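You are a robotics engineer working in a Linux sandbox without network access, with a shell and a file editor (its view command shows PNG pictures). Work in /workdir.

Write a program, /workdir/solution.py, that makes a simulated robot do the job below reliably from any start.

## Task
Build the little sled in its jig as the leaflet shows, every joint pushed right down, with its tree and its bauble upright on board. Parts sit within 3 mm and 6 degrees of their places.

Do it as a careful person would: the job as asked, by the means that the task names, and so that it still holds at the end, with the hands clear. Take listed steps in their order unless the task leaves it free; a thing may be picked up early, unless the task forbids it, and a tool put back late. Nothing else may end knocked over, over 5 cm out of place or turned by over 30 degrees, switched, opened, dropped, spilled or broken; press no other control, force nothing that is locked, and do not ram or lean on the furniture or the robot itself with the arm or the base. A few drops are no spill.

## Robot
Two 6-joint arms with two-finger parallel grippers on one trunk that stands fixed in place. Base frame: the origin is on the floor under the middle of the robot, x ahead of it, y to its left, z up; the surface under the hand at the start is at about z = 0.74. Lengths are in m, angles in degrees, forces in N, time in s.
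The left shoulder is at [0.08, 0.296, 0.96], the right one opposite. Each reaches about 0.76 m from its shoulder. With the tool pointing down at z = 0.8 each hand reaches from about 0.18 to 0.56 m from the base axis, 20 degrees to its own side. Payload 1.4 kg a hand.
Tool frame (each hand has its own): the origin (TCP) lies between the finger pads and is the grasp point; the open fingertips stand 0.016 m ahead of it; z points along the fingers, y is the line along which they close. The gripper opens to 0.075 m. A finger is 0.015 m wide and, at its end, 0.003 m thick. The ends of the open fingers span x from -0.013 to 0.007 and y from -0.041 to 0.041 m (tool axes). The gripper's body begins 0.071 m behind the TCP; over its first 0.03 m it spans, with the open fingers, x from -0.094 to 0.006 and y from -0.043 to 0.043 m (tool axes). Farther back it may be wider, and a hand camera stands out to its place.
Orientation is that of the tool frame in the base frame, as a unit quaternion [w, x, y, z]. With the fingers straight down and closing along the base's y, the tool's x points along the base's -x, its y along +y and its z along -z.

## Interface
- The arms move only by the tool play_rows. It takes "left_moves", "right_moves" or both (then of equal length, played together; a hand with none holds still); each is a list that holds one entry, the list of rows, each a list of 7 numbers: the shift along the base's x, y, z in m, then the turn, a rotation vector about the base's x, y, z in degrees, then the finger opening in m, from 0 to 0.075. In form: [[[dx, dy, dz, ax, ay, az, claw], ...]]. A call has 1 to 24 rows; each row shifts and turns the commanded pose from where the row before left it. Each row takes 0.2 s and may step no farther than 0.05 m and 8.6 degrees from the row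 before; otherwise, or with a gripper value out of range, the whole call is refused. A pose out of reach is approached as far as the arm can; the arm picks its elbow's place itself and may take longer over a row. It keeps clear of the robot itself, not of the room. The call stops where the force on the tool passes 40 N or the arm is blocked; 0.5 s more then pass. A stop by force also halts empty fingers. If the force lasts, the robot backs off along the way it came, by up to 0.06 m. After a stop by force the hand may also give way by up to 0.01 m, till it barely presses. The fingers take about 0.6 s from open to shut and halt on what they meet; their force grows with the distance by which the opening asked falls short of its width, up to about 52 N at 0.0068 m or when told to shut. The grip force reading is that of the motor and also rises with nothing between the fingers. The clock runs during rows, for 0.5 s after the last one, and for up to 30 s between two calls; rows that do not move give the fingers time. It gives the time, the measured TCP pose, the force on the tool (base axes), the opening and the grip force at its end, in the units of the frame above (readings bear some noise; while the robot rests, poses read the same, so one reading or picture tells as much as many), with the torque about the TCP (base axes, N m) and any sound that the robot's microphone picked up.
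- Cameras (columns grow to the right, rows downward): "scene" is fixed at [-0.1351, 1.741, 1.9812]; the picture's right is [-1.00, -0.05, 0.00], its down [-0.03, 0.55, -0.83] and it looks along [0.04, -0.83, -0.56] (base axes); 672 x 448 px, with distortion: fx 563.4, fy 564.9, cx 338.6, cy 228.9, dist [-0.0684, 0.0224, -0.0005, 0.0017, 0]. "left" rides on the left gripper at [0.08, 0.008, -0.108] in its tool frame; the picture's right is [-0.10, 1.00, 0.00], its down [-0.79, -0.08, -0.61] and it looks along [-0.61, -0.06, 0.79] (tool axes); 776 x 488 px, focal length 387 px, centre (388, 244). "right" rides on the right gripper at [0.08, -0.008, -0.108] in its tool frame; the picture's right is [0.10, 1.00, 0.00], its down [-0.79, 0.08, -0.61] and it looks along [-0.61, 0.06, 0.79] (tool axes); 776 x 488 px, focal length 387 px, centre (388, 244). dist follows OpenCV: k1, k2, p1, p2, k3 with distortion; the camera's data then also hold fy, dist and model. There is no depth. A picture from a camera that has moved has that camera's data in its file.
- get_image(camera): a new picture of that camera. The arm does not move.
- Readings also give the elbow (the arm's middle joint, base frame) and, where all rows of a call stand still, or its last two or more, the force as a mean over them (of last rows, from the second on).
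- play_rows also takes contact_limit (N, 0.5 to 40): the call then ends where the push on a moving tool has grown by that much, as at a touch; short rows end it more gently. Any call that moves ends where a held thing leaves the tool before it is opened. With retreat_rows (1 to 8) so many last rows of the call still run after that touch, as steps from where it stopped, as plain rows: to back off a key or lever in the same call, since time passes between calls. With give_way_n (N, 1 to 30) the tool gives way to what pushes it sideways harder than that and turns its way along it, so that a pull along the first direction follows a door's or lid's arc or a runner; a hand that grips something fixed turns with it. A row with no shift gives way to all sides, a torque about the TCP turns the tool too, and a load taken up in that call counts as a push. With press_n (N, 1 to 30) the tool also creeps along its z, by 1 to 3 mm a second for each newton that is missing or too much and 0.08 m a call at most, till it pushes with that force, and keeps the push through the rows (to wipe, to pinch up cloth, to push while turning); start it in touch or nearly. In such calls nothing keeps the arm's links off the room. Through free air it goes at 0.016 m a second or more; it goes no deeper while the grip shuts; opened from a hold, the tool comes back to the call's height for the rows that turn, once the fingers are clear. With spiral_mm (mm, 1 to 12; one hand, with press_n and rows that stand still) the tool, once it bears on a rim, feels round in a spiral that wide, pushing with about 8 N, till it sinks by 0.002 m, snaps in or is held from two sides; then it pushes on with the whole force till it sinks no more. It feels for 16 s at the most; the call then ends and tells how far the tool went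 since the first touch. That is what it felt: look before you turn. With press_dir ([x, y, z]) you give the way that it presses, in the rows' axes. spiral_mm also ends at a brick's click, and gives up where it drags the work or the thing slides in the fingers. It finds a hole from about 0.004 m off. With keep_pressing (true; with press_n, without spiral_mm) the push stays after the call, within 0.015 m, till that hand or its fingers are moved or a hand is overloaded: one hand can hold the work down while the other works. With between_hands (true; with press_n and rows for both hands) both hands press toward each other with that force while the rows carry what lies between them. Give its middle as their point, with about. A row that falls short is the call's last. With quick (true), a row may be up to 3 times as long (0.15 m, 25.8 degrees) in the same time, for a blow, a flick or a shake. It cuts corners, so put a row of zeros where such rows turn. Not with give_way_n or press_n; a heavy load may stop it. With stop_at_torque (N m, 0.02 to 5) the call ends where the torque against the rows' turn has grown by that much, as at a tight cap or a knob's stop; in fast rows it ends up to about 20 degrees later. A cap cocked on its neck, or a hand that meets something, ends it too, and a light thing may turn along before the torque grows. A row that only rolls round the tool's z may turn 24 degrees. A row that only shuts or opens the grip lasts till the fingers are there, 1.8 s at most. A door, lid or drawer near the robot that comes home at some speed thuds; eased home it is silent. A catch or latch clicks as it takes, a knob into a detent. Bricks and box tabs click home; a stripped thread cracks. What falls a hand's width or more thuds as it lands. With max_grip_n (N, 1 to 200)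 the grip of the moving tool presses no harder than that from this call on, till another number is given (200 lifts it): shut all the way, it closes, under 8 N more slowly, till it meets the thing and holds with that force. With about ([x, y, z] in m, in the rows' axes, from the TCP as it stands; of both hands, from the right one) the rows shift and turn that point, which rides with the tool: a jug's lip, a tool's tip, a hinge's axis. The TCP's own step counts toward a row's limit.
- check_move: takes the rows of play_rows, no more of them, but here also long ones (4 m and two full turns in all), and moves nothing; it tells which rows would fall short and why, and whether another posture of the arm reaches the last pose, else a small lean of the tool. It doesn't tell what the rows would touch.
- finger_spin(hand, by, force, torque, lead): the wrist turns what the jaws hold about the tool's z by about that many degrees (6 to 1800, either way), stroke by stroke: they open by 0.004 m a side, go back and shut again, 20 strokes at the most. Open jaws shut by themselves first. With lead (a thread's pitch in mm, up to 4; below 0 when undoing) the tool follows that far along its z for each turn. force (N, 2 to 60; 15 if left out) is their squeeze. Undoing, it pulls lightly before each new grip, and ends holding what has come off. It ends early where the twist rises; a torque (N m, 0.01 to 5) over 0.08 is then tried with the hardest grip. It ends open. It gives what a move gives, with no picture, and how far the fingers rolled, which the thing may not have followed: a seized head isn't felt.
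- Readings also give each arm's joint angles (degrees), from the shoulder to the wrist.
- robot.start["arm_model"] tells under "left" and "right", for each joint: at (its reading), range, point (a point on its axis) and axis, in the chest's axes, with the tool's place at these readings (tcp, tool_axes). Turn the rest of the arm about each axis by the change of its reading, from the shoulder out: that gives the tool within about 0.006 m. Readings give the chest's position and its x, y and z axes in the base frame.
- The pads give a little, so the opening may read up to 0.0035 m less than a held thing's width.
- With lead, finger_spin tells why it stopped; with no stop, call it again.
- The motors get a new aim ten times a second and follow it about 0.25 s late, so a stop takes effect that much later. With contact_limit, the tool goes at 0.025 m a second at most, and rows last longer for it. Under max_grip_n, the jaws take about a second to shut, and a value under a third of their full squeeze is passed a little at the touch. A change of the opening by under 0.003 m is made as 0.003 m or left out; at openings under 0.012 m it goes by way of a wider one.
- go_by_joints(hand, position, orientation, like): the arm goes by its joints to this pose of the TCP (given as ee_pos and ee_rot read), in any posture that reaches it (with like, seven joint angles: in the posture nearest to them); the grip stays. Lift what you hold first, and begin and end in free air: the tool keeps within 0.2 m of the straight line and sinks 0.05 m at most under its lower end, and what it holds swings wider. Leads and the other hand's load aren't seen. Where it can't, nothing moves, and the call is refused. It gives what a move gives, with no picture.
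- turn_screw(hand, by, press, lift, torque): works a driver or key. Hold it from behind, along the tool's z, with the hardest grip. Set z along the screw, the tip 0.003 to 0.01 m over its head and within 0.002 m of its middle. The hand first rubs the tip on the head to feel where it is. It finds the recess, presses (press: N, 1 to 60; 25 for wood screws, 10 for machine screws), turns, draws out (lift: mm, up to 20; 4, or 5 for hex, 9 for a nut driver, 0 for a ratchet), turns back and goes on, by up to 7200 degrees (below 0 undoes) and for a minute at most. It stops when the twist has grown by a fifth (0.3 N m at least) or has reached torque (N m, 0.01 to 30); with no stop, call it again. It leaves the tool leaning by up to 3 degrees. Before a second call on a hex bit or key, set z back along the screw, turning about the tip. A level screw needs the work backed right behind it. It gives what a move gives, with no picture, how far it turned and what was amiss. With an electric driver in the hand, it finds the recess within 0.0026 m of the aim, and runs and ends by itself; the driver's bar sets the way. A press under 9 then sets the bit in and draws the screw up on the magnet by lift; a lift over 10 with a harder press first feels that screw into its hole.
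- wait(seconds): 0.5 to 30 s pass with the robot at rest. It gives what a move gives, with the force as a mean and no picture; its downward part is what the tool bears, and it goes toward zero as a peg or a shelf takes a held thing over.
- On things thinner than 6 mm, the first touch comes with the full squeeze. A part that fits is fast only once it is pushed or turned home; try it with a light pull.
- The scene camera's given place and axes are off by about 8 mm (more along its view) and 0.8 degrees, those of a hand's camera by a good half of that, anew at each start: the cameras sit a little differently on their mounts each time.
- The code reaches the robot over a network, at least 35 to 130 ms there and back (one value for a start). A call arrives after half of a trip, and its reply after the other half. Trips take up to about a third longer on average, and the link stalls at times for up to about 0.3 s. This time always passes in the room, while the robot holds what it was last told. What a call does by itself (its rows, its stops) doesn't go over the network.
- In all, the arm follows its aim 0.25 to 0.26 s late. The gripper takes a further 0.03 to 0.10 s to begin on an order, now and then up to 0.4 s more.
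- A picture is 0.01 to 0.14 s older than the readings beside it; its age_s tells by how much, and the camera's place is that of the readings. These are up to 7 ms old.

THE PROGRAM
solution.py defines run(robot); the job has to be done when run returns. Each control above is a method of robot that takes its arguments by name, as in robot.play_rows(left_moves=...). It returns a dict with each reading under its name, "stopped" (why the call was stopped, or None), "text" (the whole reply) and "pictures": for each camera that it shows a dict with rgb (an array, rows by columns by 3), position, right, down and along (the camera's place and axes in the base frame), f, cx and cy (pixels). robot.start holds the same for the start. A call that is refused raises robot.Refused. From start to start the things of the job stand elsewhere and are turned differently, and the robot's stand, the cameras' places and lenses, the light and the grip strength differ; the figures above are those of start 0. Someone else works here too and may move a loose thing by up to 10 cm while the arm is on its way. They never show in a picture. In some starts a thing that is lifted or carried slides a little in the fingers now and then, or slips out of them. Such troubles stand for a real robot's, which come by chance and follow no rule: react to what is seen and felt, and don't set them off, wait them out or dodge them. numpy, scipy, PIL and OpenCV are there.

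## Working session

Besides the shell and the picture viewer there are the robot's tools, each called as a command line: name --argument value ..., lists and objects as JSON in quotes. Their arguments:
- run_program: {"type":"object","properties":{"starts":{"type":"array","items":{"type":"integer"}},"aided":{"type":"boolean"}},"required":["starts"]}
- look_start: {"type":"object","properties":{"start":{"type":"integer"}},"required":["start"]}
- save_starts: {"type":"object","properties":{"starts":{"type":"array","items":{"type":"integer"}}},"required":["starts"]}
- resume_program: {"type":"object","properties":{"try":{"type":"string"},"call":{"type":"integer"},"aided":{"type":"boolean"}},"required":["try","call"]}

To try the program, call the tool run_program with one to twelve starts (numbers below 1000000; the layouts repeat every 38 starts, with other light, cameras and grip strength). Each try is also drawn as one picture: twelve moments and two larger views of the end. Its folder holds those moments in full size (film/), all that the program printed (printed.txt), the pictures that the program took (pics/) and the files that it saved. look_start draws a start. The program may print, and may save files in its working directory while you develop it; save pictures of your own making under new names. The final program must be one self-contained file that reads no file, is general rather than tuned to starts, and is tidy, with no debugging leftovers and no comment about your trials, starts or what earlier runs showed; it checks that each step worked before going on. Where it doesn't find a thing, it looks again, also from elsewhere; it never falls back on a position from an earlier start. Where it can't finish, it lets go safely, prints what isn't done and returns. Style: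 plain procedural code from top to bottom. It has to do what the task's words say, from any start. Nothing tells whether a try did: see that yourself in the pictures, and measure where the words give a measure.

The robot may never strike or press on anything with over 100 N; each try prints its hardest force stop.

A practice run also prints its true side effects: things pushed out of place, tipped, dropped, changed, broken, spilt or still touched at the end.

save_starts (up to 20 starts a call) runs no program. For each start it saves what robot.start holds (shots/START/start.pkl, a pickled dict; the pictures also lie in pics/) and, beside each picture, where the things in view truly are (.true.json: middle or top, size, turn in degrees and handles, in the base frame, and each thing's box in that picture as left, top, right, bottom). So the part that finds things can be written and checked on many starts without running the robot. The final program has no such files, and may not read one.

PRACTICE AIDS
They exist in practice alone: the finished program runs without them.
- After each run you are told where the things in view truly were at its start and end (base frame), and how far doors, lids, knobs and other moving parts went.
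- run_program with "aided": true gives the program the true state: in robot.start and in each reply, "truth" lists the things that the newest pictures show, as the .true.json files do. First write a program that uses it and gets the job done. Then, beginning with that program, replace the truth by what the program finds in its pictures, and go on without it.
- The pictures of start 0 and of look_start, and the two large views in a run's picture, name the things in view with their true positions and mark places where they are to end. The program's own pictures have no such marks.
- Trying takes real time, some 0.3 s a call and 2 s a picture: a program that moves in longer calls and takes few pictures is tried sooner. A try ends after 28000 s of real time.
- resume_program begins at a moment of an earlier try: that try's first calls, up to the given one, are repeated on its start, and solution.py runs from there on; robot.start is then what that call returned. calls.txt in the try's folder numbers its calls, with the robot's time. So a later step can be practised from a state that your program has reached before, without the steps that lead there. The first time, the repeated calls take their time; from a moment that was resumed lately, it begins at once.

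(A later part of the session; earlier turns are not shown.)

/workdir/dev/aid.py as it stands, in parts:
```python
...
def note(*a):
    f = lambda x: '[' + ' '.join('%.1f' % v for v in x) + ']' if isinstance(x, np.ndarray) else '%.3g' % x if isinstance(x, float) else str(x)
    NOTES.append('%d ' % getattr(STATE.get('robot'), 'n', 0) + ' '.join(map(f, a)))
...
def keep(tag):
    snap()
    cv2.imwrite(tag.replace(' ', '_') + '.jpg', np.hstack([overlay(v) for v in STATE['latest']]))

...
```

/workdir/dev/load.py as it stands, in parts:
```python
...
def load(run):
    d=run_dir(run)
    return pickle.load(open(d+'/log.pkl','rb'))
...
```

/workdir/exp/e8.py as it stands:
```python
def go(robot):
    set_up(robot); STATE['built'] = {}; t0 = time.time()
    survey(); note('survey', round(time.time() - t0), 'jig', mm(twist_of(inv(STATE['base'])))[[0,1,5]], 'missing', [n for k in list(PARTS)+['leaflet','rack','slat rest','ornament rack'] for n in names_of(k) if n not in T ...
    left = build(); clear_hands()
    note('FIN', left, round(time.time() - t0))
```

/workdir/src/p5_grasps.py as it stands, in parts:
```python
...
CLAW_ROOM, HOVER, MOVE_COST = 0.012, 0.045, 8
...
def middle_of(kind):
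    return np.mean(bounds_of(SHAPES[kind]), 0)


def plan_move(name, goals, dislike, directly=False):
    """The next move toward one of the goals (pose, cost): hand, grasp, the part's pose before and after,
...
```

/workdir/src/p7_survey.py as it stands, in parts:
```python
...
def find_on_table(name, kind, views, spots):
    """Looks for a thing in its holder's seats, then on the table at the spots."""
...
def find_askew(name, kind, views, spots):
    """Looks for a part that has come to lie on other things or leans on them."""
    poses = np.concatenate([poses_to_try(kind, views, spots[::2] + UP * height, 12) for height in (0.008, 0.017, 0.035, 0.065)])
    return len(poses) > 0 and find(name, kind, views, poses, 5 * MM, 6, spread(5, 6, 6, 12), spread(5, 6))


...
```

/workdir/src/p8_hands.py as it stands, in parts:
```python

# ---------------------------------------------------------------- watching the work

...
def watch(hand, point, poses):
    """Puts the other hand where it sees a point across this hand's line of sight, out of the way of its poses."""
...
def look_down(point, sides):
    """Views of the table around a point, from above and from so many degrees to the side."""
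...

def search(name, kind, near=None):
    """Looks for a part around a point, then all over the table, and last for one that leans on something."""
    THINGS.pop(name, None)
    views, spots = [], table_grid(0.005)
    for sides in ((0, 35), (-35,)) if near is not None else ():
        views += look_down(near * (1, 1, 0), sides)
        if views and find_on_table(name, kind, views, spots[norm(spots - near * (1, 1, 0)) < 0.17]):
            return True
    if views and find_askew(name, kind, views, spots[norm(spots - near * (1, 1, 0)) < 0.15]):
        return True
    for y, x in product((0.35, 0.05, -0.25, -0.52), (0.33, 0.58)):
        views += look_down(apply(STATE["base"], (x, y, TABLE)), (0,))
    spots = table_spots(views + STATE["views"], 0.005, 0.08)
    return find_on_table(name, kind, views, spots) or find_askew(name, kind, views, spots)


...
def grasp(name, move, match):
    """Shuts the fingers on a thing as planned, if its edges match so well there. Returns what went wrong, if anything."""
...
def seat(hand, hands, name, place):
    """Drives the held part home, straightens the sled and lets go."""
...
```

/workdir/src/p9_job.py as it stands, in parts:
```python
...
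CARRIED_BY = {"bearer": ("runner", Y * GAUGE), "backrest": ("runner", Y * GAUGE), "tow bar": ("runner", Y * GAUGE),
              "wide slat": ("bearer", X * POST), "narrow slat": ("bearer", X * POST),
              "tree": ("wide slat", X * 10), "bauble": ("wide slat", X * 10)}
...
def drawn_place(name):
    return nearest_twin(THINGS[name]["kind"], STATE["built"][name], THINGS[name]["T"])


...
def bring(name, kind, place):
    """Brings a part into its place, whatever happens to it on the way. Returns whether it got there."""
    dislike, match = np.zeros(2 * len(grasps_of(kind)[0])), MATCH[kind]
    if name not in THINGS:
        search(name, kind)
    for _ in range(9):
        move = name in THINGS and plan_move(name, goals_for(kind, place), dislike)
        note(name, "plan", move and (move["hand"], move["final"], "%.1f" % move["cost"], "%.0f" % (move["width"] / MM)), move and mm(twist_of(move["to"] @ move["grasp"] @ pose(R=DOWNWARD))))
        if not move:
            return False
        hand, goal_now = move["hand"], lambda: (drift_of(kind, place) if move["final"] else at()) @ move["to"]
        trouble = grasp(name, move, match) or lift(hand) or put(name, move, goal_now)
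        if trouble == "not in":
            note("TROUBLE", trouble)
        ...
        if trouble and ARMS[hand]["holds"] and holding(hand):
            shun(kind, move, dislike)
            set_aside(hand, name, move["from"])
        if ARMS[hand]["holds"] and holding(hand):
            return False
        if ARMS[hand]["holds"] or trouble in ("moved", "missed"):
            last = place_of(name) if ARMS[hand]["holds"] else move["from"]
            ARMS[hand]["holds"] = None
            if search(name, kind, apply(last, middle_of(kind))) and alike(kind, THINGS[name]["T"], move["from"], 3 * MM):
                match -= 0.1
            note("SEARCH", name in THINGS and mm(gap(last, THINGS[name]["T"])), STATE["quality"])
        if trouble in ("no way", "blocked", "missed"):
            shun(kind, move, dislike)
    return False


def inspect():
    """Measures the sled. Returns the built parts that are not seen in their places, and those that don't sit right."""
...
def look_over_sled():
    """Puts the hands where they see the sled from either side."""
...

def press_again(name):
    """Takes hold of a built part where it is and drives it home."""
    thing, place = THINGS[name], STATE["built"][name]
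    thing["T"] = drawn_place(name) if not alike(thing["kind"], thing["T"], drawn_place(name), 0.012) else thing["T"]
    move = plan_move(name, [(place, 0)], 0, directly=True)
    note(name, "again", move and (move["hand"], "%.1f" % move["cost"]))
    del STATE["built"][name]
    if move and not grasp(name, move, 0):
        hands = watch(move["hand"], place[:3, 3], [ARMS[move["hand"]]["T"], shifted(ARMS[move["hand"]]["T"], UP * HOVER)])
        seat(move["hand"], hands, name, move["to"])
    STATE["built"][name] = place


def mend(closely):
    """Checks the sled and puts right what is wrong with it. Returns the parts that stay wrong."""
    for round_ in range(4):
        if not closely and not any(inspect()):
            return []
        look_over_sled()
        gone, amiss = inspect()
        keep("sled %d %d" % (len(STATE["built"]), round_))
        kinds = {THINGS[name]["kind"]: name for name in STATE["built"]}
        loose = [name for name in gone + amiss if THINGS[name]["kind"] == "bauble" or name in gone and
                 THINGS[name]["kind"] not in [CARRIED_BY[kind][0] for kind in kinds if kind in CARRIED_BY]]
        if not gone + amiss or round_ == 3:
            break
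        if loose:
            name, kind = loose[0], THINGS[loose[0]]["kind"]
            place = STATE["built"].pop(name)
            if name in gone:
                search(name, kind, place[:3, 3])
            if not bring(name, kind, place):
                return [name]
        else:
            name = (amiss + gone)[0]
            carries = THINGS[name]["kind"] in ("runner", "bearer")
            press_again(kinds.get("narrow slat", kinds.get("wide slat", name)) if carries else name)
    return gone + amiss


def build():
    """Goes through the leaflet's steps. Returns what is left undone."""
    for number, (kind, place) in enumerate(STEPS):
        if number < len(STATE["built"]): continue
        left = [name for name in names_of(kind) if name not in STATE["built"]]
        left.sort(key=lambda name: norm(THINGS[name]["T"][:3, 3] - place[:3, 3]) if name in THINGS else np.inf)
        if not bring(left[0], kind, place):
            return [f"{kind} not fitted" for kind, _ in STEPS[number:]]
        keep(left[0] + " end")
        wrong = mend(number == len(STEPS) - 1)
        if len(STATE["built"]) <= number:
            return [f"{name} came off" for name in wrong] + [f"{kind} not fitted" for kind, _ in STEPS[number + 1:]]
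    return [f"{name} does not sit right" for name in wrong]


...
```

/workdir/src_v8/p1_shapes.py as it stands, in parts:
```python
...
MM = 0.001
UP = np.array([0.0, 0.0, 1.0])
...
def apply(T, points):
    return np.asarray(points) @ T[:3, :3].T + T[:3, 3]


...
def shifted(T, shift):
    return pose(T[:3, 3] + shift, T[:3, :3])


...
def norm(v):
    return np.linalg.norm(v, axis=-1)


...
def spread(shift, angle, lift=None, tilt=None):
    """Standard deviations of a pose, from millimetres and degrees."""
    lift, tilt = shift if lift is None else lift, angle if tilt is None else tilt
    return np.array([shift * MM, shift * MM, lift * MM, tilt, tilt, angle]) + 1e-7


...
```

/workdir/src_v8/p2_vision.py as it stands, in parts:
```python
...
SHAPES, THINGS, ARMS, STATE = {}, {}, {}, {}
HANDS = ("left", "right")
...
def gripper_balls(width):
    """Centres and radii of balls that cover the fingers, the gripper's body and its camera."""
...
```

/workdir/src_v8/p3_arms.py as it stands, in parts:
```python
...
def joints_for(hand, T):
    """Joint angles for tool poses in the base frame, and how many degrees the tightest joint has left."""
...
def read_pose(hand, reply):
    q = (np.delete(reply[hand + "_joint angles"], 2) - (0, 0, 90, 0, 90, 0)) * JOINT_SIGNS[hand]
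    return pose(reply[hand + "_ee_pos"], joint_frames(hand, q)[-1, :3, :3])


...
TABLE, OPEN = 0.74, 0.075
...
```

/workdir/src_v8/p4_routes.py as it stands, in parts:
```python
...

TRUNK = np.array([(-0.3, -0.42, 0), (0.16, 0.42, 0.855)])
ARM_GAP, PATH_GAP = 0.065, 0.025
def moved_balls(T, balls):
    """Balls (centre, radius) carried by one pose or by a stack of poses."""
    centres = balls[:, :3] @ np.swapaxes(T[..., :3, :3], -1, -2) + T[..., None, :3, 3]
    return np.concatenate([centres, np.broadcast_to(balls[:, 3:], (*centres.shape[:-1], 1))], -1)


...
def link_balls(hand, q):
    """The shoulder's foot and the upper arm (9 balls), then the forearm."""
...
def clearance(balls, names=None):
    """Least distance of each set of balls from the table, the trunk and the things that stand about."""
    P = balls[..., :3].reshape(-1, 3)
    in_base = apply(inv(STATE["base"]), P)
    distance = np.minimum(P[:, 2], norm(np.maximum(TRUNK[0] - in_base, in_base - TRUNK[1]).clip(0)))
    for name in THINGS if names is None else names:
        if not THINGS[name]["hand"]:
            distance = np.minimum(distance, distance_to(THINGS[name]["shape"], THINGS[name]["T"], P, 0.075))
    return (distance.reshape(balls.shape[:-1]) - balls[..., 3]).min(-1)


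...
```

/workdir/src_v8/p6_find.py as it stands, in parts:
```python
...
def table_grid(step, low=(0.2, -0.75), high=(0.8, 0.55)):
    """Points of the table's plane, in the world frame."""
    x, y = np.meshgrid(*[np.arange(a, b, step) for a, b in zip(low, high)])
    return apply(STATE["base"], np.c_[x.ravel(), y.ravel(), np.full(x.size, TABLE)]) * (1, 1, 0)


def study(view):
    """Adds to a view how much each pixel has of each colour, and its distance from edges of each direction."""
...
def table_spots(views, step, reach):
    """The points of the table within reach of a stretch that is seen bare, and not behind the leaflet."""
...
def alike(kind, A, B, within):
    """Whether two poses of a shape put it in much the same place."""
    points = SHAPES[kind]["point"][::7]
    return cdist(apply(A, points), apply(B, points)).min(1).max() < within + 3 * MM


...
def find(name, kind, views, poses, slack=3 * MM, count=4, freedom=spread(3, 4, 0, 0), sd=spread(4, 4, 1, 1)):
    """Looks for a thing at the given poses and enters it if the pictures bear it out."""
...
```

View /tmp/a.png

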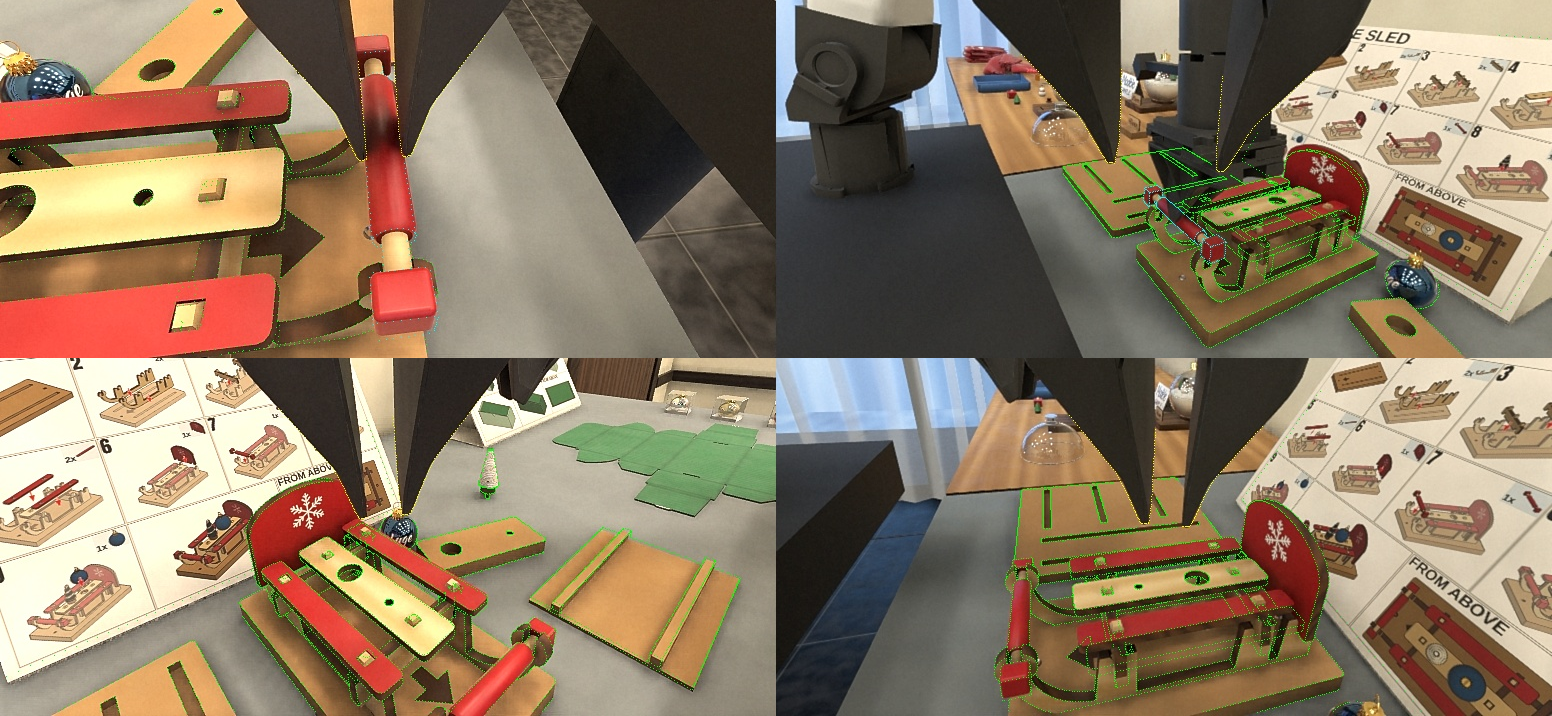

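```bash
cd /workdir && python3 - <<'E'
exec(open('/workdir/dev/load.py').read())
L=load((48,11))
for e in L:
    if e['call']=='play_rows' and (752<=e['n']<=757 or 776<=e['n']<=781):
        h='left' if 'left_moves' in e['kw'] else 'right'; r=e['r']
        print(e['n'],h,len(e['kw'][h+'_moves'][0]),r[h+'_ee_pos'],r[h+'_contact_force'],r['stopped'],[l[:200] for l in r['text'].split('\n') if 'reach' in l or 'short' in l])
E
ls runs/048_start11/film; python3 - <<'E'
import cv2,glob,numpy as np
fs=sorted(glob.glob('/workdir/runs/048_start11/film/*')); im=[cv2.imread(f) for f in (fs[0],fs[1])]; print(im[0].shape)
cv2.imwrite('/tmp/a.png',np.hstack(im))
E
```

```text
752 right 2 [0.2402, 0.1151, 0.7763] [-1.6, -2.6, 0.4] None ["right hand out of reach, approached as far as the arm can: row 1 (row 1: the arm would meet the robot's body; short by 0.006 m and 0.0 degrees)"]
753 right 4 [0.2414, 0.1149, 0.7763] [-0.7, -0.2, -0.3] None []
754 right 4 [0.2414, 0.1152, 0.7763] [-0.2, -0.3, 0.1] None []
755 right 2 [0.2417, 0.1156, 0.7809] [1.5, 2.9, -1.2] None []
756 right 4 [0.2419, 0.1134, 0.8167] [-0.7, -0.1, 0.3] None []
757 left 1 [0.5115, 0.1789, 0.8909] [1.4, -1.2, 0.6] None []
776 right 24 [0.2154, -0.0034, 1.0306] [0.5, 2.5, 0.9] None []
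777 right 9 [0.1289, 0.0538, 1.0248] [0.0, 3.0, 0.7] None ["right hand out of reach, approached as far as the arm can: row 4 (row 4: the arm would meet the robot's body; short by 0.007 m and 1.0 degrees)"]
778 right 1 [0.1296, 0.0541, 1.025] [0.1, 0.5, 0.4] None ["right hand out of reach, approached as far as the arm can: row 1 (row 1: the arm would meet the robot's body; short by 0.04 m and 0.0 degrees)"]
779 right 4 [0.1296, 0.0541, 1.025] [0.0, 0.1, 0.5] None ["right hand out of reach, approached as far as the arm can: row 1 (row 1: the arm would meet the robot's body; short by 0.021 m and 3.0 degrees)"]
780 right 1 [0.1296, 0.0541, 1.025] [-0.7, -0.5, 0.7] None ["right hand out of reach, approached as far as the arm can: row 1 (row 1: the arm would meet the robot's body; short by 0.038 m and 0.0 degrees)"]
781 right 4 [0.1296, 0.0541, 1.025] [0.0, 0.0, -0.1] None ["right hand out of reach, approached as far as the arm can: row 1 (row 1: the arm would meet the robot's body; short by 0.022 m and 3.0 degrees)"]
00_217s.png
01_258s.png
02_287s.png
03_340s.png
04_401s.png
05_471s.png
06_523s.png
07_612s.png
08_716s.png
09_836s.png
10_929s.png
11_1087s.png
(400, 640, 3)
```

View /tmp/a.png

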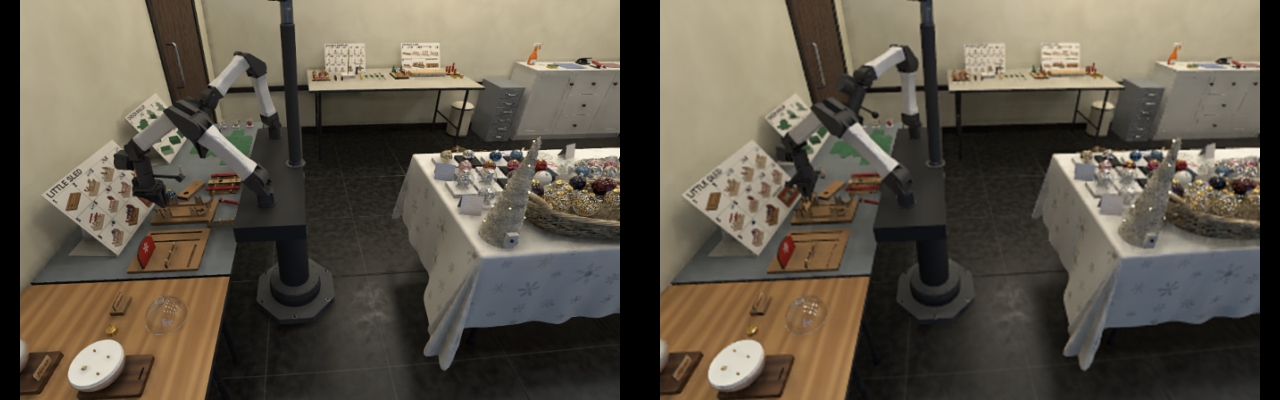

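```bash
cd /workdir && cat > dev/t54.py <<'E'
exec(open('/workdir/dev/load.py').read())
import glob,os
STATE['base']=np.eye(4); ok=[]; 
for h in HANDS: ARMS[h]={'bias':np.zeros(27)}
def dists(h,r):
    rd=read_pose(h,r); q=joints_for(h,rd)[0]
    b=np.r_[link_balls(h,q)[9:],moved_balls(rd,gripper_balls(r[h+'_width']))]; P=b[:,:3]
    box=norm(np.maximum(TRUNK[0]-P,P-TRUNK[1]).clip(0))-b[:,3]; pole=norm(P[:,:2])-b[:,3]
    return box.min(),P[box.argmin()],pole.min(),P[pole.argmin()]
for d in sorted(glob.glob('/workdir/runs/0*')):
    if not os.path.exists(d+'/log.pkl') or int(d.split('/')[-1][:3])<20: continue
    try: L=pickle.load(open(d+'/log.pkl','rb'))
    except Exception: continue
    for e in L:
        if e['call']=='play_rows':
            for h in HANDS:
                if h+'_moves' not in e['kw']: continue
                if "robot's body" in e['r']['text']:
                    b,P,p,Q=dists(h,e['r']); print(d[-12:],e['n'],h,'box %.3f'%b,P.round(2),'pole %.3f'%p,Q.round(2))
                elif e['r'][h+'_ee_pos'][0]<0.3: ok.append(dists(h,e['r']))
print('ok box',np.sort([o[0] for o in ok])[:8].round(3),'pole',np.sort([o[2] for o in ok])[:8].round(3))
E
python3 dev/t54.py
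```

```text
s/028_start3 5 right box 0.009 [0.19 0.03 0.81] pole 0.127 [ 0.16 -0.07  1.13]
s/028_start3 7 right box 0.009 [0.19 0.03 0.81] pole 0.126 [ 0.16 -0.07  1.13]
/048_start11 752 right box 0.018 [0.18 0.1  0.88] pole 0.140 [ 0.17 -0.06  1.17]
/048_start11 777 right box 0.153 [0.14 0.04 1.01] pole -0.013 [ 0.   -0.    1.07]
/048_start11 778 right box 0.153 [0.14 0.04 1.01] pole -0.013 [ 0.   -0.    1.07]
/048_start11 779 right box 0.153 [0.14 0.04 1.01] pole -0.013 [ 0.   -0.    1.07]
/048_start11 780 right box 0.153 [0.14 0.04 1.01] pole -0.013 [ 0.   -0.    1.07]
/048_start11 781 right box 0.153 [0.14 0.04 1.01] pole -0.013 [ 0.   -0.    1.07]
/048_start11 782 right box 0.153 [0.14 0.04 1.01] pole -0.013 [ 0.   -0.    1.07]
ok box [0.    0.    0.003 0.004 0.004 0.004 0.004 0.004] pole [-0.017 -0.011 -0.011 -0.011  0.042  0.065  0.107  0.108]
```

```bash
cd /workdir && cat >> dev/t54.py <<'E'
seen=set()
for o in sorted(ok,key=lambda o:o[0])[:400]:
    k=tuple((o[1]/0.03).round())
    if k not in seen and o[0]<0.025: seen.add(k); print('%.3f'%o[0],o[1].round(2),end=' | ')
L=load((48,11)); r=[e for e in L if e.get('n')==752][0]['r']; rd=read_pose('right',r); b=moved_balls(rd,gripper_balls(r['right_width'])); P=b[:,:3]
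box=norm(np.maximum(TRUNK[0]-P,P-TRUNK[1]).clip(0))-b[:,3]
for k in np.argsort(box)[:3]: print(box[k].round(3),(gripper_balls(r['right_width'])[k]*1000).round(),P[k].round(3))
print(rd.round(2))
L=load((28,3)); r=[e for e in L if e.get('n')==5][0]['r']; rd=read_pose('right',r); b=moved_balls(rd,gripper_balls(r['right_width'])); P=b[:,:3]
box=norm(np.maximum(TRUNK[0]-P,P-TRUNK[1]).clip(0))-b[:,3]
for k in np.argsort(box)[:3]: print(box[k].round(3),(gripper_balls(r['right_width'])[k]*1000).round(),P[k].round(3))
E
python3 dev/t54.py | tail -12
```

```text
/048_start11 782 right box 0.153 [0.14 0.04 1.01] pole -0.013 [ 0.   -0.    1.07]
ok box [0.    0.    0.003 0.004 0.004 0.004 0.004 0.004] pole [-0.017 -0.011 -0.011 -0.011  0.042  0.065  0.107  0.108]
0.000 [0.15 0.16 0.87] | 0.003 [0.16 0.28 0.88] | 0.010 [0.18 0.1  0.86] | 0.012 [ 0.18 -0.03  0.87] | 0.012 [0.18 0.03 0.87] | 0.014 [ 0.19 -0.08  0.87] | 0.014 [0.16 0.28 0.89] | 0.017 [0.19 0.1  0.85] | 0.018 [0.19 0.11 0.86] | 0.019 [0.15 0.16 0.89] | 0.020 [0.19 0.21 0.87] | 0.022 [0.18 0.03 0.89] | 0.023 [ 0.19 -0.09  0.89] | 0.024 [ 0.19 -0.03  0.89] | 0.018 [-84.  33. -76.  12.] [0.18  0.102 0.877]
0.018 [-67.  25. -54.  12.] [0.19  0.107 0.851]
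0.021 [-84.  22. -76.  12.] [0.184 0.113 0.877]
[[ 0.88 -0.33 -0.33  0.24]
 [-0.32 -0.94  0.11  0.12]
 [-0.35  0.01 -0.94  0.78]
 [ 0.    0.    0.    1.  ]]
0.009 [  86.  -16. -117.   17.] [0.186 0.026 0.805]
0.01 [  86.    0. -117.   17.] [0.187 0.042 0.806]
0.01 [  86.   16. -117.   17.] [0.187 0.058 0.806]
```

```bash
cd /workdir && python3 - <<'E'
def sub(s,a,b): assert s.count(a)==1,(a,s.count(a)); return s.replace(a,b)
def rep(s,a,b,new): i=s.index(a); j=s.index(b,i) if b else len(s); return s[:i]+new+s[j:]
s=open('src/p4_routes.py').read()
s=sub(s,'TRUNK = np.array([(-0.3, -0.42, 0), (0.16, 0.42, 0.855)])','TRUNK = np.array([[(-0.3, -0.42, 0), (0.172, 0.42, 0.858)], [(-0.3, -0.08, 0), (0, 0.08, 2)]])')
s=sub(s,'''    distance = np.minimum(P[:, 2], norm(np.maximum(TRUNK[0] - in_base, in_base - TRUNK[1]).clip(0)))
''','''    distance = np.min([P[:, 2], *[norm(in_base - in_base.clip(*box)) for box in TRUNK]], 0)
''')
open('src/p4_routes.py','w').write(s)
s=open('src/p8_hands.py').read()
s=rep(s,'def search(name, kind, near=None):','# ------','''def search_near(name, kind, point):
    """Looks for a part on the table around a point, and then for one that leans on something there."""
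    THINGS.pop(name, None)
    views, spots = [], table_grid(0.005)
    spots = spots[norm(spots - point * (1, 1, 0)) < 0.16]
    for sides in ((0, 35), (-35,)):
        views += look_down(point * (1, 1, 0), sides)
        if views and find_on_table(name, kind, views, spots):
            return True
    return bool(views) and find_askew(name, kind, views, spots)


def search_table(name, kind):
    views = [view for y, x in product((0.35, 0.05, -0.25, -0.52), (0.33, 0.58))
             for view in look_down(apply(STATE["base"], (x, y, TABLE)), (0,))]
    spots = table_spots(views + STATE["views"], 0.005, 0.08)
    return find_on_table(name, kind, views, spots) or find_askew(name, kind, views, spots)


''')
open('src/p8_hands.py','w').write(s)
s=open('src/p9_job.py').read()
s=sub(s,'        search(name, kind)\n','        search_table(name, kind)\n')
s=sub(s,'''            if search(name, kind, apply(last, middle_of(kind))) and alike(kind, THINGS[name]["T"], move["from"], 3 * MM):
                match -= 0.1
''','''            if search_near(name, kind, apply(last, middle_of(kind))) or search_table(name, kind):
                match -= 0.1 * alike(kind, THINGS[name]["T"], move["from"], 3 * MM)
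''')
s=rep(s,'def press_again(name):','def build():','''def press_again(name):
    """Takes hold of a built part where it is and drives it home."""
    place = STATE["built"].pop(name)
    move = plan_move(name, [(place, 0)], 0, directly=True)
    note(name, "again", move and (move["hand"], "%.1f" % move["cost"]))
    if move and not grasp(name, move, 0):
        grip = ARMS[move["hand"]]["T"]
        seat(move["hand"], watch(move["hand"], place[:3, 3], [grip, shifted(grip, UP * HOVER)]), name, move["to"])
    STATE["built"][name] = place


def came_off(name):
    """Looks for a built part that is not seen in its place. Returns whether it lies somewhere else."""
    drawn, thing, place = drawn_place(name), THINGS.pop(name), STATE["built"].pop(name)
    kind, views = thing["kind"], [study(view) for view in STATE["latest"]]
    if not find(name, kind, views, drawn[None], 4 * MM, 1, spread(3, 3, 4, 5), spread(3, 3)):
        search_near(name, kind, place[:3, 3])
    away = not alike(kind, THINGS.setdefault(name, thing)["T"], drawn, 0.015)
    STATE["built"].update({} if away else {name: place})
    return away


def mend(closely):
    """Checks the sled and puts right what is wrong with it. Returns the parts that stay wrong."""
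    if not closely and not any(inspect()):
        return []
    for tries_left in (2, 1, 0):
        look_over_sled()
        gone, amiss = inspect()
        keep("sled %d %d" % (len(STATE["built"]), tries_left))
        if not gone + amiss or not tries_left:
            return gone + amiss
        kinds = {THINGS[name]["kind"]: name for name in STATE["built"]}
        carriers = [CARRIED_BY[kind][0] for kind in kinds if kind in CARRIED_BY]
        name = (gone + amiss)[0]
        kind, place = THINGS[name]["kind"], STATE["built"][name]
        if name in gone and kind not in carriers and came_off(name) or kind == "bauble":
            STATE["built"].pop(name, None)
            if not bring(name, kind, place):
                return [name]
        elif kind in carriers and kind != "wide slat":
            press_again(kinds.get("wide slat", kinds["bearer"]))
        else:
            press_again(name)


''')
open('src/p9_job.py','w').write(s)
E
python3 build.py dev/aid.py exp/e8.py
```

```text
2198 lines
undefined: []
unused: 
```

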